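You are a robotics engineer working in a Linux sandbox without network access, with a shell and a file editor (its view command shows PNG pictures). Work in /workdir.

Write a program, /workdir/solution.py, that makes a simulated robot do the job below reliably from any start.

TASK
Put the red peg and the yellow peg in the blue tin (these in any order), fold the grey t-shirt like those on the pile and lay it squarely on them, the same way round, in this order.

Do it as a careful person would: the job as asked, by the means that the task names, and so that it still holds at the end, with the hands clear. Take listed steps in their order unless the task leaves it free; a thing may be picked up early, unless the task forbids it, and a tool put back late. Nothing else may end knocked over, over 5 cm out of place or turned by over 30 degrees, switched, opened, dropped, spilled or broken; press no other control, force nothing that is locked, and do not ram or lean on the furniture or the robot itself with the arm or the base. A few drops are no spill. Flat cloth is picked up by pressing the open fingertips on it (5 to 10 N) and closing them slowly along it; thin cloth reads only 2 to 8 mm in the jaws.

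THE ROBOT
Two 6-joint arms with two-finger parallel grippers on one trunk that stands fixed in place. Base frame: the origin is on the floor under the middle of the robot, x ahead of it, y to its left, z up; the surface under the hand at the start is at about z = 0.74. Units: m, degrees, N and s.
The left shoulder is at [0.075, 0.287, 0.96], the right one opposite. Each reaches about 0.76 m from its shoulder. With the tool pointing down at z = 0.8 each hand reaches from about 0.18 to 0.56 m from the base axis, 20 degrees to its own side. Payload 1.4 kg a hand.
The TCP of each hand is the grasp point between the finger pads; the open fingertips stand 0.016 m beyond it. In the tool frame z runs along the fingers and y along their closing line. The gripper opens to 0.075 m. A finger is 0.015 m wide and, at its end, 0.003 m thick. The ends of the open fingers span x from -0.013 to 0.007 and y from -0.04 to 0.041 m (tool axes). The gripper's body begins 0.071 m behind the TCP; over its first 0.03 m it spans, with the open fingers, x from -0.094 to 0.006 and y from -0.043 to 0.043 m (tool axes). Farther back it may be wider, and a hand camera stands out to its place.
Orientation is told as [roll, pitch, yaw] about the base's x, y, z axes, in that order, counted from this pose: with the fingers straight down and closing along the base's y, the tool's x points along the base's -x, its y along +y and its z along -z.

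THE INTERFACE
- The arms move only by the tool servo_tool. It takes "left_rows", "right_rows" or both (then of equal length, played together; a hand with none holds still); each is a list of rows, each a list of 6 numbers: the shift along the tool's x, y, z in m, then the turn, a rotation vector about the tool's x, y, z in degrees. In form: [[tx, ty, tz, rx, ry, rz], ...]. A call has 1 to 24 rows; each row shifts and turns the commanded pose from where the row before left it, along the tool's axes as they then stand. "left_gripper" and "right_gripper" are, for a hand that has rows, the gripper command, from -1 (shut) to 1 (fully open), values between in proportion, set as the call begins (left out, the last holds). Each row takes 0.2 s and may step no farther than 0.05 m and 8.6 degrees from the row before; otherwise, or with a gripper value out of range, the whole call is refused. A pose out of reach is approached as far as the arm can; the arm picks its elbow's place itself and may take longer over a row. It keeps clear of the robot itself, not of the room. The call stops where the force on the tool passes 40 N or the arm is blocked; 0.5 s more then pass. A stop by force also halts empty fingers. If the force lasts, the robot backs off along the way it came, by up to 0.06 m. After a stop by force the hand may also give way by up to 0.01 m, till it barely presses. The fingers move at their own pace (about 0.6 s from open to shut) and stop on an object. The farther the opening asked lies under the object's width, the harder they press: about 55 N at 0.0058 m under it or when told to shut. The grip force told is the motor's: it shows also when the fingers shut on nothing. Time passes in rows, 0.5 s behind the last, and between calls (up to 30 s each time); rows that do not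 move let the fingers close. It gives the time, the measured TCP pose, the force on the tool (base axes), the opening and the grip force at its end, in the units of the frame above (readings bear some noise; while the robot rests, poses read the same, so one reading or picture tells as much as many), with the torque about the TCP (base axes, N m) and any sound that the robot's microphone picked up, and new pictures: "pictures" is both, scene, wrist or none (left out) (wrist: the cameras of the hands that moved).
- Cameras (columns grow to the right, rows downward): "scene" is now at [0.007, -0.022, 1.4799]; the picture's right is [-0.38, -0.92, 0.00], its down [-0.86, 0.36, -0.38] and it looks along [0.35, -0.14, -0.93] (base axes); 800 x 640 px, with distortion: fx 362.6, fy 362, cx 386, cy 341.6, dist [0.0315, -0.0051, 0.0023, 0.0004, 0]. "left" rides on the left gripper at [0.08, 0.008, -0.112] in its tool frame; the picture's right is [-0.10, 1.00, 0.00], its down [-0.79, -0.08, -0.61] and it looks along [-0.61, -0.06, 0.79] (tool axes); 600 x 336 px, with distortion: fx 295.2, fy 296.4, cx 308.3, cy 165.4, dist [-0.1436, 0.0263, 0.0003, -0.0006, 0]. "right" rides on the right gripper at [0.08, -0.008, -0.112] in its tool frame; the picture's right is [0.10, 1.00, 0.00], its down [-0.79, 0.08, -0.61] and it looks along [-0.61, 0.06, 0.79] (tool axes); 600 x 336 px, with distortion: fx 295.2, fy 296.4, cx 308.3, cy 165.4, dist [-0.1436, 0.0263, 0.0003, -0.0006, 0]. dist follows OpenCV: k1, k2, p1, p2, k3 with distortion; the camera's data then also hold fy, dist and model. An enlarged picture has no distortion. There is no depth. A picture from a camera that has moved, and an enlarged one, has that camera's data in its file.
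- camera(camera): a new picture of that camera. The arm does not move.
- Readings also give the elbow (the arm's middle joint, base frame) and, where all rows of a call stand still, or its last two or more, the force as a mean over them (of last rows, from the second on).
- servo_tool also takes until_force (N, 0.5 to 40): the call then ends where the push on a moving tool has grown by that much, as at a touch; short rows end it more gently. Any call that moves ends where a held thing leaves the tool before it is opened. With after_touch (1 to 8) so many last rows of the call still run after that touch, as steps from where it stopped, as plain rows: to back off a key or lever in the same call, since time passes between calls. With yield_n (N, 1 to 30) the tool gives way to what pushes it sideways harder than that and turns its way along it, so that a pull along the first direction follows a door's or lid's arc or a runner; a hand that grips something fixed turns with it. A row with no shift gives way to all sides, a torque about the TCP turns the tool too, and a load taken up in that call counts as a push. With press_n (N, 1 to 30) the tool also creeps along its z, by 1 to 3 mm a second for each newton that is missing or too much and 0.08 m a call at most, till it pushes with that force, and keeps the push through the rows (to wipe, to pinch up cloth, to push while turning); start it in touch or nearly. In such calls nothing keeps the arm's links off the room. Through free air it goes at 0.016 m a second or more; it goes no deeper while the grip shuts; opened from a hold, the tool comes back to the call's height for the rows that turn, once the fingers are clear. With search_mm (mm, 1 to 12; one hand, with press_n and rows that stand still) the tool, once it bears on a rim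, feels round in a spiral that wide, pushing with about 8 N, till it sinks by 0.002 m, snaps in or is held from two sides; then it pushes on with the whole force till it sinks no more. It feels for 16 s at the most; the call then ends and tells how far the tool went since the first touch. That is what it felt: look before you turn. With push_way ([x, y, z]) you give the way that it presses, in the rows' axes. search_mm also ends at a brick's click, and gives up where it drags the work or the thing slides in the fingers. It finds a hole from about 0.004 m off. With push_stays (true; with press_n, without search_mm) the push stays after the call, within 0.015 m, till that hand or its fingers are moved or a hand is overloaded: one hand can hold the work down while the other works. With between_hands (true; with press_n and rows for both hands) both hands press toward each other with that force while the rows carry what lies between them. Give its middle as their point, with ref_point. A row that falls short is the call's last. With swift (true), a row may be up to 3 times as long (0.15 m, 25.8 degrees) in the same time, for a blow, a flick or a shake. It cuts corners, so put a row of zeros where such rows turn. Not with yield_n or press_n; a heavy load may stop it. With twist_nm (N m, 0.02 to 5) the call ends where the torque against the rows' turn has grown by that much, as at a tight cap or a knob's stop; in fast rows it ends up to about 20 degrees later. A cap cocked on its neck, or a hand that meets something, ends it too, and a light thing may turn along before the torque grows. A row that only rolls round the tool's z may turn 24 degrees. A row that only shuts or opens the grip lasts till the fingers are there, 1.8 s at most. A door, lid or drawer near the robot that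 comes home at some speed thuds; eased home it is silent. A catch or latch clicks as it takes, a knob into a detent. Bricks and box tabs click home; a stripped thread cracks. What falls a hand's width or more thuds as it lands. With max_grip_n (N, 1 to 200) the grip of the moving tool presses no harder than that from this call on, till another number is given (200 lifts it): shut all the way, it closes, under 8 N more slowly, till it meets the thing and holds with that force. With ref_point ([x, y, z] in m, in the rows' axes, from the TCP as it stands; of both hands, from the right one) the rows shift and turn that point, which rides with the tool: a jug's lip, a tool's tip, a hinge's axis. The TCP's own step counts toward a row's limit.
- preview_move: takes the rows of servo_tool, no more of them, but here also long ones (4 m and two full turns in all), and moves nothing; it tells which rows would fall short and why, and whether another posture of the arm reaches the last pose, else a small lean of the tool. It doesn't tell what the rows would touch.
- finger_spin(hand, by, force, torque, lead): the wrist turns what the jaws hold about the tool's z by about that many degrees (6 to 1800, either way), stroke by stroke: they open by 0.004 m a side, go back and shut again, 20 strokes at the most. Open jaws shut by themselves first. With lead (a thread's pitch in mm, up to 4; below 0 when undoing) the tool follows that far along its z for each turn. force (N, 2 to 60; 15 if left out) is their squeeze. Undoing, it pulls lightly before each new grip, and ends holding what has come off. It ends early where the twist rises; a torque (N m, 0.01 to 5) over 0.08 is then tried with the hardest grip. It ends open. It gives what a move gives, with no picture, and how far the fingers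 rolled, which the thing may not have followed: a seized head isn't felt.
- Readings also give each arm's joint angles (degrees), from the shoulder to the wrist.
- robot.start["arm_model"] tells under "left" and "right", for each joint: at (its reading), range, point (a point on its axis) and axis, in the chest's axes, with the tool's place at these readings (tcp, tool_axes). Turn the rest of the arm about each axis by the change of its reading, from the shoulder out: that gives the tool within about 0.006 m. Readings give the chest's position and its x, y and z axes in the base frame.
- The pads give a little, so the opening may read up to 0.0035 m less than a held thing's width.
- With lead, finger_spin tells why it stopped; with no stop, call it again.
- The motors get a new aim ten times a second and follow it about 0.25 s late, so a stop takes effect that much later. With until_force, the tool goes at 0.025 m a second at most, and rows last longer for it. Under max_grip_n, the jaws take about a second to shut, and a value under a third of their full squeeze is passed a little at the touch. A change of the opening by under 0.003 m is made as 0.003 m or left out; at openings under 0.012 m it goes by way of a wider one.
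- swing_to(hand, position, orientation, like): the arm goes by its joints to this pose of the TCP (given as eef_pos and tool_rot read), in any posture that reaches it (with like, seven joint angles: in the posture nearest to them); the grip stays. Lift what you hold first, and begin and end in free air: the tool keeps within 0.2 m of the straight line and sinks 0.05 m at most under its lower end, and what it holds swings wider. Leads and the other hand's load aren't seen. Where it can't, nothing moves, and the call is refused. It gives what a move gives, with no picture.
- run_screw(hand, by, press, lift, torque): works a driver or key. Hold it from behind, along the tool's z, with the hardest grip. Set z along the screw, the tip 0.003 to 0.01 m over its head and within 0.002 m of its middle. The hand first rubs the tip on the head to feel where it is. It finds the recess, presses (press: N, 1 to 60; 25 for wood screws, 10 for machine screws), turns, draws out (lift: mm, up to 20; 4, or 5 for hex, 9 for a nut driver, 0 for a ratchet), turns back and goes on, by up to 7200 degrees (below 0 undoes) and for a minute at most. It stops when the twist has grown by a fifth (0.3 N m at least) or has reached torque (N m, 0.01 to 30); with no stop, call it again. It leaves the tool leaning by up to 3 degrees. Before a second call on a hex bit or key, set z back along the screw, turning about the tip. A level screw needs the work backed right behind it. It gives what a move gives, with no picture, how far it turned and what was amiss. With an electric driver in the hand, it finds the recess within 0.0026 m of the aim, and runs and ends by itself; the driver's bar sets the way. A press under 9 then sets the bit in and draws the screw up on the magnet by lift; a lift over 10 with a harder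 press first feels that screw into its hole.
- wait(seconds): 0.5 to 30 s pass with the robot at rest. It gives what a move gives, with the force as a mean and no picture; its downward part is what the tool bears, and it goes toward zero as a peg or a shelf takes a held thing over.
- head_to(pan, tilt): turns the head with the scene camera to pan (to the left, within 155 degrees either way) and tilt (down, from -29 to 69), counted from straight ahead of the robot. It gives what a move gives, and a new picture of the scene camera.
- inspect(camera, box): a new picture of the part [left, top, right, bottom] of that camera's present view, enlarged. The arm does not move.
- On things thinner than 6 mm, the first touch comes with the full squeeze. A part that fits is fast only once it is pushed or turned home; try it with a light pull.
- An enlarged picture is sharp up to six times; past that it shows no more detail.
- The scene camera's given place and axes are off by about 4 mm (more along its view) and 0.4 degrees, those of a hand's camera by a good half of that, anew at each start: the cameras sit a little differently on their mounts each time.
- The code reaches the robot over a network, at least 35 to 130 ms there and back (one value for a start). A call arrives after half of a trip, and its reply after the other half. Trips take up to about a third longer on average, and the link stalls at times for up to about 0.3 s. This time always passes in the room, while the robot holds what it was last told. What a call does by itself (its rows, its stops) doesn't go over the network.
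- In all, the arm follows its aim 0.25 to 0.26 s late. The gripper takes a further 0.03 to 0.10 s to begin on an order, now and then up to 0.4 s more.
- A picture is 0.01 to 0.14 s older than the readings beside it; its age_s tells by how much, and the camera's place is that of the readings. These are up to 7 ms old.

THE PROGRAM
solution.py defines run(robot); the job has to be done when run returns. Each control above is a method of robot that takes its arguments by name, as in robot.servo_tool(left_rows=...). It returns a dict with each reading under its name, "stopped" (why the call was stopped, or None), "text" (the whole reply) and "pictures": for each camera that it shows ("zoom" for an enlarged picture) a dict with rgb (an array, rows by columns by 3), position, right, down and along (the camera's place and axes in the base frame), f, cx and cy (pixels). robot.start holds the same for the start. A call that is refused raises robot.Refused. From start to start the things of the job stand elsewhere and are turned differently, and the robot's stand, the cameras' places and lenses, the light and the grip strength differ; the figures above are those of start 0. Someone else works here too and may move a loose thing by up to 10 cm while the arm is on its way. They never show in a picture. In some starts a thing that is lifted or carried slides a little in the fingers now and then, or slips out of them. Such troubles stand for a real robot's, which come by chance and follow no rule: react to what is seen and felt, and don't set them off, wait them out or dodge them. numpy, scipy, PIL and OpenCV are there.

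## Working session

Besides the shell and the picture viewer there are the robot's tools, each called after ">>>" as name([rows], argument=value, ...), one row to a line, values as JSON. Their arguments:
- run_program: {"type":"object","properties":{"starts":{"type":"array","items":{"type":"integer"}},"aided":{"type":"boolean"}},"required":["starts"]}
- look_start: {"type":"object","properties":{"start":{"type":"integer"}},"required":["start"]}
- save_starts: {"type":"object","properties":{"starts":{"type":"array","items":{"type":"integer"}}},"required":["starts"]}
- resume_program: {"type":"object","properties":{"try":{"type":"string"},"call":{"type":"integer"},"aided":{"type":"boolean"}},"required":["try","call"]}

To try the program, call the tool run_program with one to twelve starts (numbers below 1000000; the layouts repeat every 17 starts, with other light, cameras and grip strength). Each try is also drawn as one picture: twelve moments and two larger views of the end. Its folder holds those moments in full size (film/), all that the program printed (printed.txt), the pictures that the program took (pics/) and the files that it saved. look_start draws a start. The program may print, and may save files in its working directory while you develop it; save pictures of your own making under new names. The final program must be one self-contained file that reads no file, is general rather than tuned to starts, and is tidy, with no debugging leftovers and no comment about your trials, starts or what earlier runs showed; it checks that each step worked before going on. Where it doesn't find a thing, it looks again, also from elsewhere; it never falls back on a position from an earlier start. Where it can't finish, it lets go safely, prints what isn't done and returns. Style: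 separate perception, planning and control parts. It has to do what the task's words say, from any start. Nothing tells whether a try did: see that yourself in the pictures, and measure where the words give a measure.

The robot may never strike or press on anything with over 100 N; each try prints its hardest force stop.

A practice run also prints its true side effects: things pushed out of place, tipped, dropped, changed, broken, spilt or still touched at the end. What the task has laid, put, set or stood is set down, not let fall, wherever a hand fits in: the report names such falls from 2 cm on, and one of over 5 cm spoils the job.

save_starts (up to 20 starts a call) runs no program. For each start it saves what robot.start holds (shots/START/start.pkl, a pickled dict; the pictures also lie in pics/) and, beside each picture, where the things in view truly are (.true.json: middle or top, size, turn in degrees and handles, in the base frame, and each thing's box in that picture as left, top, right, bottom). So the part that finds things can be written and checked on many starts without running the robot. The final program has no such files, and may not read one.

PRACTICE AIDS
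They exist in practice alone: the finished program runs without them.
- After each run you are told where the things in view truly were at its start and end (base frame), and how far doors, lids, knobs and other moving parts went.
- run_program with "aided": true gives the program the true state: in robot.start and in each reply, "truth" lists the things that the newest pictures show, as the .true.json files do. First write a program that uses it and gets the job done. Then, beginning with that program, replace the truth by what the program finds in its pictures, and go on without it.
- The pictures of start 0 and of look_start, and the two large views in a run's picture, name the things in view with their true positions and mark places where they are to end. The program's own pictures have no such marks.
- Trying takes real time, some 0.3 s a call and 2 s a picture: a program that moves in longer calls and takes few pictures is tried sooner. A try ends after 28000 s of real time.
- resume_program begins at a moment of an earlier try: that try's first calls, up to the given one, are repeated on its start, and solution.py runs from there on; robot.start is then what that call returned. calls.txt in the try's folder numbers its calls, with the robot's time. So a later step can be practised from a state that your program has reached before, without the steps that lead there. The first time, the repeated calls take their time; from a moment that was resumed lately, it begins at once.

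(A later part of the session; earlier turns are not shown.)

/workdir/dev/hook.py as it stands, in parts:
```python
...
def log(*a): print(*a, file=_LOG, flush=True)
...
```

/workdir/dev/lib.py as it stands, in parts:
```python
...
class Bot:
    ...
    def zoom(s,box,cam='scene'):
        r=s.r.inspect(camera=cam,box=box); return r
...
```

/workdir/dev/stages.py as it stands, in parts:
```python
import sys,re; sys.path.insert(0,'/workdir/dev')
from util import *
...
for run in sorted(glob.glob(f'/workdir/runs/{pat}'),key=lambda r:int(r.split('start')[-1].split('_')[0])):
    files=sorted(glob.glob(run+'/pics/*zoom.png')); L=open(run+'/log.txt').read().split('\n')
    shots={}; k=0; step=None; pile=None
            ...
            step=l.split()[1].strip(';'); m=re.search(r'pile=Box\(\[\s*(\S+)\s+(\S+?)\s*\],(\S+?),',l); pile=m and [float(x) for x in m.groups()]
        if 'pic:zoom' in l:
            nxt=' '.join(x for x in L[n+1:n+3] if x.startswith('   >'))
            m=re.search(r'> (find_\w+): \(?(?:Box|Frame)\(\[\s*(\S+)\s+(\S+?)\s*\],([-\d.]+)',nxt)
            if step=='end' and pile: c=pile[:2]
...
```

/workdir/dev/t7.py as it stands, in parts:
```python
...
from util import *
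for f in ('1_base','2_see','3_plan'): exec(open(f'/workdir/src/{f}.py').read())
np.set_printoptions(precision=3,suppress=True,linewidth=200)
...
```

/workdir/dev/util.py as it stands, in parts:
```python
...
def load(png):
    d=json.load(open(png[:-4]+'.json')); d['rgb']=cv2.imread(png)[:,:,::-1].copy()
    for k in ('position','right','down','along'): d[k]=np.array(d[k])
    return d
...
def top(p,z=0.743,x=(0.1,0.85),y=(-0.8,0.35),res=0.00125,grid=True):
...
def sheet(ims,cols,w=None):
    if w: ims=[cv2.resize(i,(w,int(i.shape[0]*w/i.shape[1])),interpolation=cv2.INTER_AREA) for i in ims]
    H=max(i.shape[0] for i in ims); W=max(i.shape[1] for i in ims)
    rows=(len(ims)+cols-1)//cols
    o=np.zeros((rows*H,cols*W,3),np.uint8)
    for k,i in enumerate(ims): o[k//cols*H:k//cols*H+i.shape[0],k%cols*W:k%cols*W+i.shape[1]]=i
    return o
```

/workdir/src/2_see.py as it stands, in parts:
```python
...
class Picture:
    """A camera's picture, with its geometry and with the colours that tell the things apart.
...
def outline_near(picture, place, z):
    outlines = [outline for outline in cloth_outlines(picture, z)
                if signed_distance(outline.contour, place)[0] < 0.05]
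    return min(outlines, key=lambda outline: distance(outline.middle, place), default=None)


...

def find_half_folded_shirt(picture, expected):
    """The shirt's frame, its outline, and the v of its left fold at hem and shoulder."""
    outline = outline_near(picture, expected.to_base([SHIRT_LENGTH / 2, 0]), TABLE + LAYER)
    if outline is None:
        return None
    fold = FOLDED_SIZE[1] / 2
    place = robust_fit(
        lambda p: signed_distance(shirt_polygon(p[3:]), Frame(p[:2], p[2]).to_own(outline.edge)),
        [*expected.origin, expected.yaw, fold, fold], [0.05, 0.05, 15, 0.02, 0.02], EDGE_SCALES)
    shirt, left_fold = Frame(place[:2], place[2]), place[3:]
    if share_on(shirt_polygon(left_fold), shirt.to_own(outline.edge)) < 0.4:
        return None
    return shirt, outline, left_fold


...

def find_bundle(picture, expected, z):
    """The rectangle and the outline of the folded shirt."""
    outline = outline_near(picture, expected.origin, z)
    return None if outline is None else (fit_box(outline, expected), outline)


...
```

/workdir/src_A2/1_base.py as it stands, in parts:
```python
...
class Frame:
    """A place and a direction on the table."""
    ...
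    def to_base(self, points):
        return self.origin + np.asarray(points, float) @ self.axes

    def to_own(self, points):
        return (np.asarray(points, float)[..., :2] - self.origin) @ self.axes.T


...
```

```bash
cd /workdir && cat > dev/widths.py <<'E'
import sys,re; sys.path.insert(0,'/workdir/dev')
from util import *
for f in ('1_base','2_see'): exec(open(f'/workdir/src/{f}.py').read())
np.set_printoptions(precision=0,suppress=True,linewidth=200)
def span(fr,o,us):
    c=fr.to_own(o.contour); r=[]
    for u in us:
        v=c[np.abs(c[:,0]-u)<0.006,1]; r.append((v.max(),v.min()) if len(v) else (np.nan,np.nan))
    return np.array(r)*1000
for run in sorted(glob.glob(f'/workdir/runs/{sys.argv[1]}'),key=lambda r:int(r.split('start')[-1])):
    files=sorted(glob.glob(run+'/pics/*zoom.png')); L=open(run+'/log.txt').read().split('\n'); k=0; out=run.split('start')[-1].rjust(3); seen=set(); place=None
    for n,l in enumerate(L):
        if l.startswith('=='): step=l.split()[1]
        m=re.search(r'plan_work_place: Frame\(\[\s*(\S+)\s+(\S+?)\s*\]',l)
        if m: place=np.array([float(m[1]),float(m[2])])
        if 'pic:zoom' in l:
            nxt=' '.join(x for x in L[n+1:n+3] if x.startswith('   >'))
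            m=re.search(r'> (find_\w+): \(?(?:Box|Frame)\(\[\s*(\S+)\s+(\S+?)\s*\],([-\d.]+)',nxt)
            if m and (step,m[1]) not in seen:
                seen.add((step,m[1])); fr=Frame(np.array([float(m[2]),float(m[3])]),float(m[4]))
                if m[1]=='find_half_folded_shirt':
                    o=outline_near(Picture(load(files[k])),fr.to_base([0.24,0]),0.743); s=span(fr,o,(0.03,0.12,0.24,0.36,0.44))
                    out+=f" off {(fr.origin-place)*1000} {fr.yaw:4.1f} left {s[:,0]}"
                if m[1]=='find_bundle' and step=='4':
                    o=outline_near(Picture(load(files[k])),fr.origin,0.746); s=span(fr,o,np.array((0.03,0.12,0.24,0.36,0.44))-0.238)
                    out+=f" strip {s[:,0]-s[:,1]} mid {s.mean(1)}"
                if m[1]=='find_bundle' and step in '567':
                    sz=re.search(r',\[(\S+)\s+(\S+?)\s*\]\)',nxt); out+=f" {step}:{float(sz[1])*1000:.0f}x{float(sz[2])*1000:.0f}"
            k+=1
    print(out)
E
python dev/widths.py '033_start*'; python dev/widths.py '031_start*' | cut -c1-70; for s in 1 3 9; do echo "=== $s"; awk '/^== 4/,/^== 5/' runs/033_start$s/log.txt | cut -c1-230 | grep -v "^      T" | tail -13; done
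```

```text
  0 off [-1. -3.]  1.5 left [81. 88. 92. 96. 96.] strip [192. 196. 197. 203. 203.] mid [-3.  0.  1. -1. -5.]
  1 off [  5. -17.]  3.2 left [ 97. 104. 108. 111. 110.] strip [212. 223. 212. 207. 204.] mid [-1. -3.  2. -1. -7.] 5:254x219 6:247x218 7:242x221
  2
  3 off [-9. -6.]  1.5 left [ 82.  90.  97. 102. 103.] strip [169. 186. 205. 205. 209.] mid [ 5.  3.  2. -2. -6.] 5:235x198 6:234x191 7:234x195
  4 off [-3.  2.]  0.4 left [ 93.  93.  96. 102. 102.] strip [185. 175. 193. 212. 212.] mid [ -7.   5.   1.  -8. -17.] 5:232x219 6:233x213 7:234x226
  5 off [ -5. -14.]  2.5 left [89. 93. 95. 97. 97.] strip [190. 198. 197. 202. 206.] mid [ 1.  0.  0. -1. -4.]
  7 off [-9.  2.]  0.1 left [ 72.  83.  96. 105. 111.] strip [151. 152. 182. 207. 215.] mid [  0.  -0. -12. -24. -28.] 5:231x198 6:222x198 7:222x194
  8 off [  8. -25.]  4.2 left [104. 109. 113. 116. 113.] strip [248. 239. 227. 224. 216.] mid [-3. -2.  2. -1. -6.]
  9 off [-6.  2.] -0.3 left [ 97. 103. 105. 108. 111.] strip [180. 187. 196. 200. 201.] mid [-1.  1. -1. -1. -1.] 5:234x197 6:236x193 7:237x194
  0 off [ 1. -6.]  2.0 left [88. 89. 91. 91. 91.] strip [166. 160. 152
  1
  3 off [-10.  -3.]  1.2 left [ 81.  91.  98. 102. 103.] strip [186. 1
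  7 off [-11.   7.] -0.0 left [ 68.  80.  91.  98. 102.] strip [147. 1
  8 off [  8. -14.]  3.4 left [ 99. 104. 107. 107. 103.]
  9 off [-22.  18.] -2.1 left [ 84.  92.  99. 108. 113.] strip [144. 1
=== 1
121  218.9 servo r1 [ 0.635 -0.115  0.743] [53. 36.  6.] F[-7. -2.  7.] w30.0 g1 P 
122  219.9 servo r1 [ 0.637 -0.112  0.743] [53. 38.  6.] F[-5. -0.  6.] w10.6 g2 P 
123  225.5 servo r1 [ 0.638 -0.111  0.743] [53. 38.  6.] F[1. 1. 8.] w4.2 g13 
124  228.6 servo l11 [0.645 0.037 0.954] [-65.  42.  18.] F[ 4. -1.  0.] w3.8 g10 r11 [ 0.645 -0.106  0.949] [ 69.  38. -18.] F[ 4.  1. -1.] w3.8 g12 
      d l[  0.  -3. -10.] r[ -1.   3. -12.]
125    0.0 inspe pic:zoom 
   > find_hem: Frame([ 0.3178 -0.0489],2.5)
126  233.1 servo l17 [0.358 0.023 0.767] [-86.  25.  23.] F[ 1. -1.  2.] w3.8 g10 r17 [ 0.367 -0.128  0.76 ] [ 92.  25. -23.] F[-1.  0.  3.] w3.8 g11 
      d l[-6. -2.  3.] r[-3. -4. -1.]
127  234.1 servo l1 [0.362 0.023 0.768] [-86.  25.  25.] F[-1. -0.  0.] w27.7 g0 r1 [ 0.372 -0.128  0.762] [ 93.  25. -25.] F[-0. -1.  2.] w27.7 g0 
128  235.5 servo l4 [0.345 0.017 0.834] [-88.  26.  25.] F[ 0.  1. -2.] w27.7 g0 r4 [ 0.358 -0.125  0.83 ] [ 94.  25. -27.] F[ 0. -1. -1.] w27.7 g0 
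      d l[ 3. -5. -2.] r[6. 4. 1.]
== 5 turn it round; after call 128; tin=Box([0.6141 0.2251],-11.3,[0.104 0.094]) shirt=Frame([ 0.2274 -0.0526],3.2) bundle=Box([ 0.4347 -0.0439],182.5,[0.244 0.215]) pile=None
=== 3
122  210.6 servo r1 [ 0.625 -0.121  0.743] [53. 32.  6.] F[-2. -1.  6.] w29.4 g0 P 
123  212.2 servo r1 [ 0.628 -0.119  0.743] [53. 33.  6.] F[-2. -0.  7.] w12.2 g1 P 
124  213.2 servo r1 [ 0.628 -0.117  0.743] [53. 33.  7.] F[-2. -0.  9.] w3.1 g52 
125  216.2 servo l11 [0.644 0.039 0.961] [-69.  43.  18.] F[-4.  1.  1.] w2.6 g52 r11 [ 0.642 -0.112  0.95 ] [ 66.  39. -15.] F[-2. -0. -1.] w3.1 g52 
      d l[ 2. -2. -5.] r[ -0.   3. -12.]
126    0.0 inspe pic:zoom 
   > find_hem: Frame([ 0.3037 -0.0475],-1.5)
127  220.6 servo l17 [0.349 0.034 0.763] [-90.  25.  23.] F[ 1. -1.  2.] w2.6 g52 r17 [ 0.347 -0.124  0.765] [ 87.  26. -23.] F[ 1. -0.  1.] w2.9 g51 
      d l[-8.  4. -3.] r[-7.  3.  3.]
128  221.6 servo l1 [0.35  0.035 0.763] [-91.  24.  24.] F[-2.  1.  1.] w27.6 g0 r1 [ 0.349 -0.126  0.765] [ 87.  25. -24.] F[-0.  0.  1.] w27.8 g0 
129  223.0 servo l4 [0.334 0.031 0.832] [-92.  25.  25.] F[ 0. -0. -1.] w27.6 g0 r4 [ 0.335 -0.121  0.835] [ 89.  26. -26.] F[-1. -0. -1.] w27.8 g0 
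      d l[ 4. -4.  0.] r[6. 5. 2.]
== 5 turn it round; after call 129; tin=Box([0.6668 0.291 ],-1.8,[0.104 0.094]) shirt=Frame([ 0.2119 -0.0415],1.5) bundle=Box([ 0.4206 -0.0505],178.5,[0.244 0.215]) pile=None
=== 9
124  212.7 servo r1 [ 0.602 -0.189  0.737] [70. 31.  6.] F[-5. -0.  4.] w30.2 g1 P 
125  214.3 servo r1 [ 0.605 -0.188  0.737] [70. 32.  5.] F[-1.  0.  5.] w10.3 g3 P 
126  215.6 servo r1 [ 0.608 -0.187  0.738] [71. 32.  5.] F[-5. -0.  7.] w3.8 g59 
127  218.9 servo l11 [ 0.607 -0.035  0.943] [-65.  43.  13.] F[ 4. -2.  0.] w3.1 g59 r11 [ 0.616 -0.186  0.945] [ 71.  28. -15.] F[-2. -0. -2.] w3.6 g59 
      d l[ -1.  -3. -16.] r[ -2.   5. -11.]
128    0.0 inspe pic:zoom 
   > find_hem: Frame([ 0.2872 -0.0855],-6.2)
129  223.5 servo l17 [ 0.346 -0.025  0.762] [-95.  26.  35.] F[-1. -1.  2.] w3.1 g59 r17 [ 0.336 -0.176  0.755] [ 83.  25. -34.] F[-0. -1.  2.] w3.6 g59 
      d l[ 1. -7.  3.] r[-3.  1. -0.]
130  224.5 servo l1 [ 0.347 -0.024  0.761] [-95.  26.  35.] F[-1.  1.  1.] w28.1 g0 r1 [ 0.337 -0.176  0.755] [ 83.  25. -34.] F[0. 1. 1.] w27.6 g0 
131  225.9 servo l4 [ 0.33  -0.027  0.827] [-96.  26.  36.] F[ 0.  1. -2.] w28.1 g0 r4 [ 0.324 -0.169  0.827] [ 85.  26. -37.] F[-1.  0. -2.] w27.6 g0 
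      d l[ 3. -6. -2.] r[7. 5. 4.]
== 5 turn it round; after call 131; tin=Box([0.6648 0.1259],0.9,[0.104 0.094]) shirt=Frame([ 0.2142 -0.093 ],-0.3) bundle=Box([ 0.4035 -0.0982],173.8,[0.244 0.215]) pile=None
```

```bash
cd /workdir && python - <<'E'
import re,glob,numpy as np
T={0:(0.317,-0.538,-91,0.326,-0.547,-93),1:(0.388,-0.509,-79,0.403,-0.505,-83),3:(0.327,-0.466,-87,0.348,-0.462,-91),7:(0.359,-0.607,-99,0.367,-0.623,-101),8:(0.411,-0.484,-96,0.419,-0.498,-98),9:(0.304,-0.494,-85,0.317,-0.498,-88),4:(0.383,-0.571,-89,0.393,-0.578,-92)}
for f in sorted(glob.glob('runs/03[1-3]_start*/log.txt')):
    s=int(f.split('start')[1].split('/')[0]); m=re.findall(r'find_pile: \(Box\(\[\s*(\S+)\s+(\S+?)\s*\],([-\d.]+)',open(f).read())
    if m: e=np.array(m[-1],float)-[*T[s][:2],T[s][2]+90]; print(f[5:15],np.round(e*[1000,1000,1],1),'lower',np.round((np.array(T[s][3:])-T[s][:3])*[1000,1000,1]))
E
python - <<'E'
import sys; sys.path.insert(0,'/workdir/dev')
from util import *
import re
T={0:(0.317,-0.538,-91),1:(0.388,-0.509,-79),3:(0.327,-0.466,-87),7:(0.359,-0.607,-99),9:(0.304,-0.494,-85),4:(0.383,-0.571,-89)}
ims=[]
for s in (1,3,4,7,9):
    run=f'/workdir/runs/033_start{s}'; files=sorted(glob.glob(run+'/pics/*zoom.png')); L=open(run+'/log.txt').read().split('\n'); k=0
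    for n,l in enumerate(L):
        if 'pic:zoom' in l:
            if 'find_pile' in ' '.join(L[n+1:n+3]): f=files[k]
            k+=1
    c=T[s]; a=np.radians(c[2]+90); R=np.array([[np.cos(a),np.sin(a)],[-np.sin(a),np.cos(a)]]); P=np.array([(1,1),(1,-1),(-1,-1),(-1,1)])*[0.122,0.1075]@R
    for f,z in ((f,0.775),(files[-1],0.797)):
        im=top(load(f),z,(c[0]-0.18,c[0]+0.18),(c[1]-0.18,c[1]+0.18),res=0.0009); im=np.uint8(np.clip(im*(255./np.percentile(im,98)),0,255))
        cv2.polylines(im,[np.int32(np.c_[(0.18-P[:,1])/0.0009,(0.18-P[:,0])/0.0009])],True,(0,0,255),1); ims.append(im)
cv2.imwrite('/workdir/tmp/a.png',sheet(ims[::2]+ims[1::2],5))
E
```

```text
031_start7 [-1.2  4.3 -1.4] lower [  8. -16.  -2.]
031_start9 [ 3.7 -1.5 -2. ] lower [13. -4. -3.]
032_start0 [ -3.7 -10.2  -1.4] lower [ 9. -9. -2.]
032_start1 [-0.7 15.7 -3.1] lower [15.  4. -4.]
032_start7 [-2.   4.5 -1.2] lower [  8. -16.  -2.]
032_start8 [-0.9  8.2 -1.4] lower [  8. -14.  -2.]
033_start1 [-0.5 15.6 -3.1] lower [15.  4. -4.]
033_start3 [21.4  0.9 -2.7] lower [21.  4. -4.]
033_start4 [ 2.5 -8.2 -1. ] lower [10. -7. -3.]
033_start7 [-0.3  4.1 -1.6] lower [  8. -16.  -2.]
033_start9 [ 3.9 -1.7 -2. ] lower [13. -4. -3.]
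```

View /workdir/tmp/a.png

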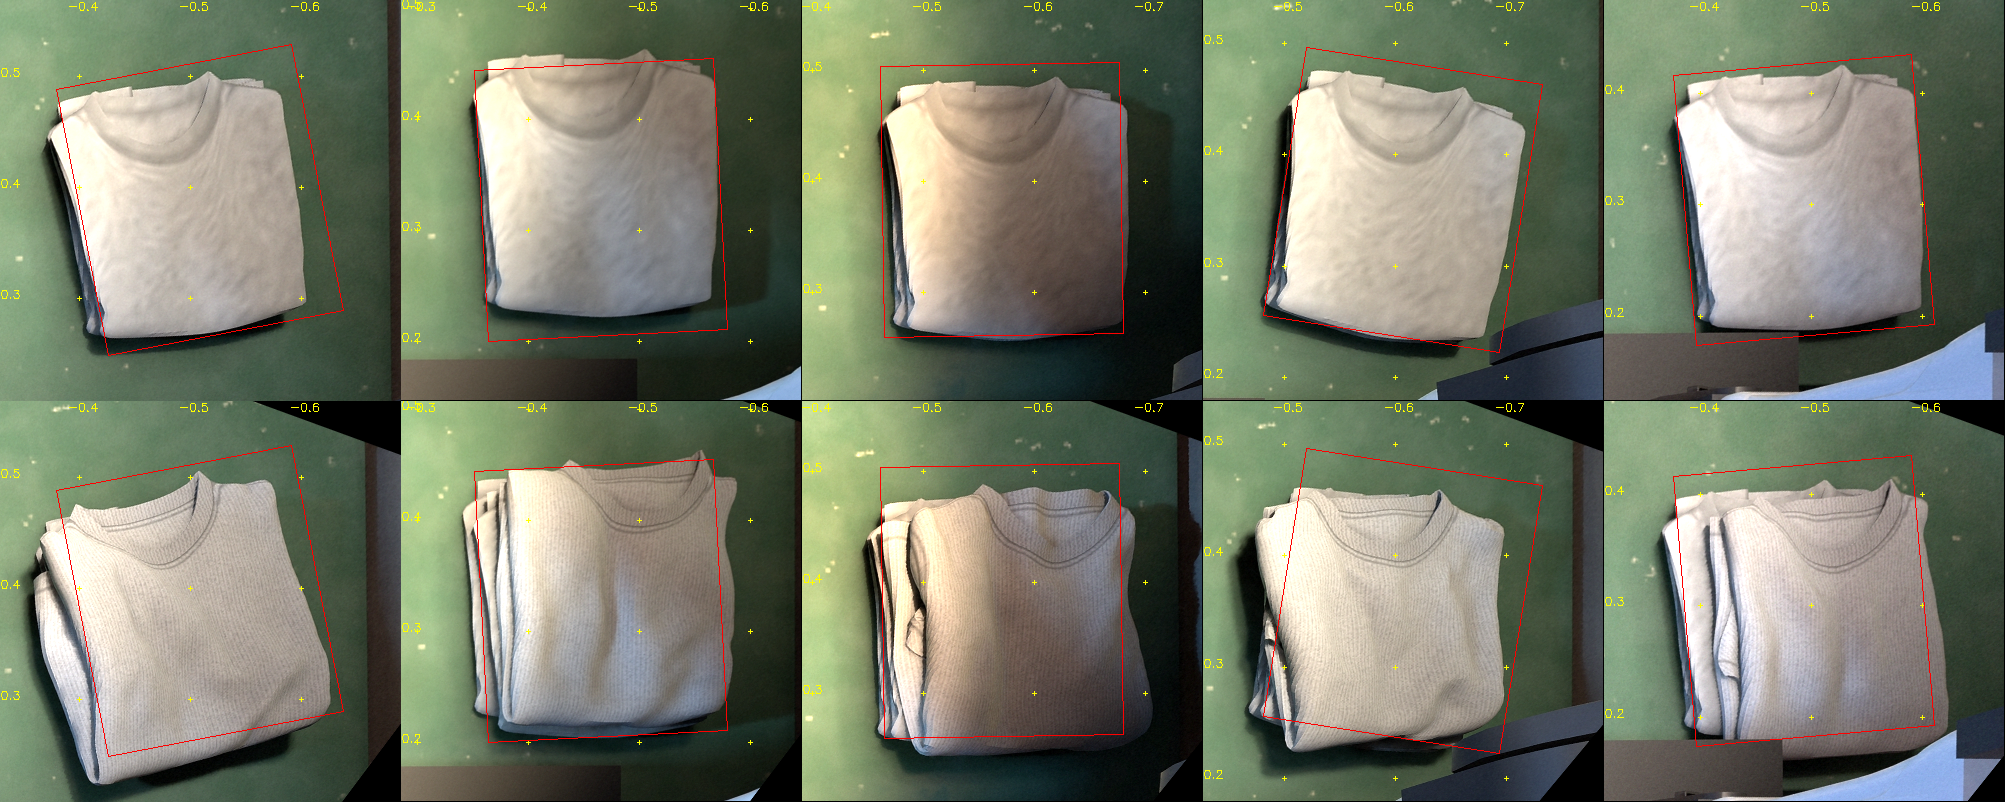

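```bash
cd /workdir && wc -l src/*.py dev/*.py && cat src/1_base.py
```

```text
   180 src/1_base.py
   432 src/2_see.py
   342 src/3_plan.py
   158 src/4_act.py
   280 src/5_job.py
    25 dev/cal.py
    46 dev/cal2.py
    32 dev/cal3.py
    17 dev/cfg.py
    50 dev/cfg_flip.py
    53 dev/dry.py
    10 dev/exp.py
    34 dev/exp_b.py
    18 dev/fitarm.py
    36 dev/fitmap.py
    67 dev/hook.py
    20 dev/kin0.py
   131 dev/lib.py
    15 dev/list.py
    13 dev/show.py
    34 dev/stages.py
     4 dev/starts.py
     9 dev/surv.py
    16 dev/t1.py
    20 dev/t2.py
    18 dev/t3.py
    13 dev/t4.py
    16 dev/t5.py
    12 dev/t6.py
    26 dev/t7.py
    15 dev/topv.py
    42 dev/util.py
    30 dev/widths.py
  2214 total
"""Put two pegs in a tin, fold a t-shirt like those on a pile and lay it on the pile.

The shirt lies face down with its collar away from the robot. Its sides are folded in, the strip
is turned round on the table, and its shoulders are folded over onto its hem. That leaves it face
up with the collar away from the robot. It is then drawn onto the pile by one corner.

Lengths are in m, angles in degrees and forces in N. A garment's own frame has u towards the
collar and v to the left of that.
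"""
import re
from dataclasses import dataclass

import cv2
import numpy as np
from scipy import ndimage
from scipy.optimize import least_squares
from scipy.spatial.transform import Rotation

# ======================================================================================
# The things and the robot
# ======================================================================================

TABLE = 0.74
LAYER = 0.003                              # one thickness of the shirt
PEG_SIZE = np.array([0.076, 0.02, 0.016])
TIN_INSIDE = np.array([0.104, 0.094])
TIN_WALL, TIN_FLOOR, TIN_RIM = 0.003, 0.744, 0.775
FOLDED_SIZE = np.array([0.244, 0.215])
PILE_TOP = 0.781
# The left half of the flat shirt, from the hem's corner round the sleeve to the collar.
HALF_SHIRT = np.array([(0, 0.182), (0.288, 0.182), (0.276, 0.216), (0.376, 0.279),
                       (0.386, 0.273), (0.444, 0.169), (0.481, 0.073), (0.495, 0.057),
                       (0.481, 0.03), (0.477, 0)])
SHIRT_LENGTH = HALF_SHIRT[:, 0].max()
NECK = HALF_SHIRT[-1, 0]

SIDE = {"left": 1, "right": -1}
OTHER = {"left": "right", "right": "left"}
SHOULDER = {hand: np.array([0.06, 0.3 * side, 0.96]) for hand, side in SIDE.items()}
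PLATE_FRONT, PLATE_TOP, PLATE_HALF_WIDTH = 0.165, 0.877, 0.49    # the space kept round the arms' plate
FULL_OPENING = 0.075
FINGERTIP = np.array([-0.003, 0, 0.016])   # in the tool frame
TOOL_DOWN = np.diag([-1.0, 1.0, -1.0])


class Setback(Exception):
    """A step did not work."""


# ======================================================================================
# Geometry
# ======================================================================================

def wrap(angle, period=360):
    return (angle + period / 2) % period - period / 2


def heading(vector):
    return float(np.degrees(np.arctan2(vector[1], vector[0])))


def direction(angle):
    return np.array([np.cos(np.radians(angle)), np.sin(np.radians(angle))])


def distance(a, b):
    """Distance between two points, seen from above."""
    return float(np.hypot(a[0] - b[0], a[1] - b[1]))


def at_height(points, z):
    points = np.asarray(points, float)[..., :2]
    return np.concatenate([points, np.full(points.shape[:-1] + (1,), z)], axis=-1)


def signed_distance(polygon, points):
    """Distances of points from a polygon's outline, negative inside it."""
    edges = np.roll(polygon, -1, axis=0) - polygon
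    spokes = np.reshape(points, (-1, 1, 2)) - polygon
    along = np.clip((spokes * edges).sum(-1) / ((edges ** 2).sum(-1) + 1e-18), 0, 1)
    gaps = np.linalg.norm(spokes - along[..., None] * edges, axis=-1).min(axis=1)
    straddles = (spokes[..., 1] < 0) != (spokes[..., 1] < edges[:, 1])
    leftward = edges[:, 0] * spokes[..., 1] > edges[:, 1] * spokes[..., 0]
    inside = (straddles & (leftward == (edges[:, 1] > 0))).sum(axis=1) % 2 == 1
    return np.where(inside, -gaps, gaps)


def robust_fit(misfit, guess, spread, scales):
    """Parameters within about spread of guess that make most of misfit's values small."""
    guess, spread = np.asarray(guess, float), np.asarray(spread, float)
    step = np.zeros(len(guess))
    for scale in scales:
        def residuals(step):
            errors = misfit(guess + step * spread) / scale
            return np.r_[0.6 * np.sign(errors) * np.sqrt(np.log1p(errors ** 2)), step]
        step = least_squares(residuals, step, xtol=1e-4, ftol=1e-4, max_nfev=40).x
    return guess + step * spread


@dataclass(frozen=True)
class Frame:
    """A place and a direction on the table."""
    origin: np.ndarray
    yaw: float

    @property
    def axes(self):
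        return np.array([direction(self.yaw), direction(self.yaw + 90)])

    def to_base(self, points):
        return self.origin + np.asarray(points, float) @ self.axes

    def to_own(self, points):
        return (np.asarray(points, float)[..., :2] - self.origin) @ self.axes.T


@dataclass(frozen=True)
class Box(Frame):
    """A rectangle on the table, with its origin in the middle."""
    size: np.ndarray

    def corner(self, signs):
        return self.to_base(np.multiply(signs, self.size) / 2)

    @property
    def polygon(self):
        return self.corner([(1, 1), (-1, 1), (-1, -1), (1, -1)])


def tool_axes(yaw, tilt=0.0, roll=0.0):
    """The tool's axes. Tilt points the fingers along yaw, roll points them to the left of it."""
    angles = np.stack(np.broadcast_arrays(roll, np.negative(tilt), yaw), axis=-1)
    return Rotation.from_euler("xyz", angles, degrees=True).as_matrix() @ TOOL_DOWN


def tip_offset(axes):
    """From the TCP to the middle of the fingertips, at the height of their lower edge."""
    return axes @ FINGERTIP - 0.01 * np.abs(axes[..., 2, :1]) * [0, 0, 1]


@dataclass(frozen=True)
class Pose:
    """Where a hand's fingertips are and how its tool is turned."""
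    tip: np.ndarray
    axes: np.ndarray

    @property
    def tcp(self):
        return self.tip - tip_offset(self.axes)

    @property
    def angles(self):
        """Yaw, tilt and roll."""
        roll, pitch, yaw = Rotation.from_matrix(self.axes @ TOOL_DOWN).as_euler("xyz", degrees=True)
        return np.array([yaw, -pitch, roll])

    def shifted(self, shift):
        return Pose(self.tip + shift, self.axes)

    def raised(self, height):
        return self.shifted([0, 0, height])

    def turn_to(self, other):
        """The rotation vector, about the tool's axes, that gives the other pose's axes."""
        return Rotation.from_matrix(self.axes.T @ other.axes).as_rotvec(degrees=True)

    def towards(self, other, share):
        turn = Rotation.from_rotvec(self.turn_to(other) * share, degrees=True).as_matrix()
        return Pose(self.tip + (other.tip - self.tip) * share, self.axes @ turn)


def shirt_polygon(left_fold=None):
    """The flat shirt's outline; left_fold is the v of its left fold at hem and shoulder."""
    left = HALF_SHIRT
    if left_fold is not None:
        shoulder = np.interp(left_fold[1], HALF_SHIRT[:3:-1, 1], HALF_SHIRT[:3:-1, 0])
        left = np.vstack([(0, left_fold[0]), (shoulder, left_fold[1]), HALF_SHIRT[6:]])
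    return np.vstack([left, HALF_SHIRT[-2::-1] * [1, -1]])
```

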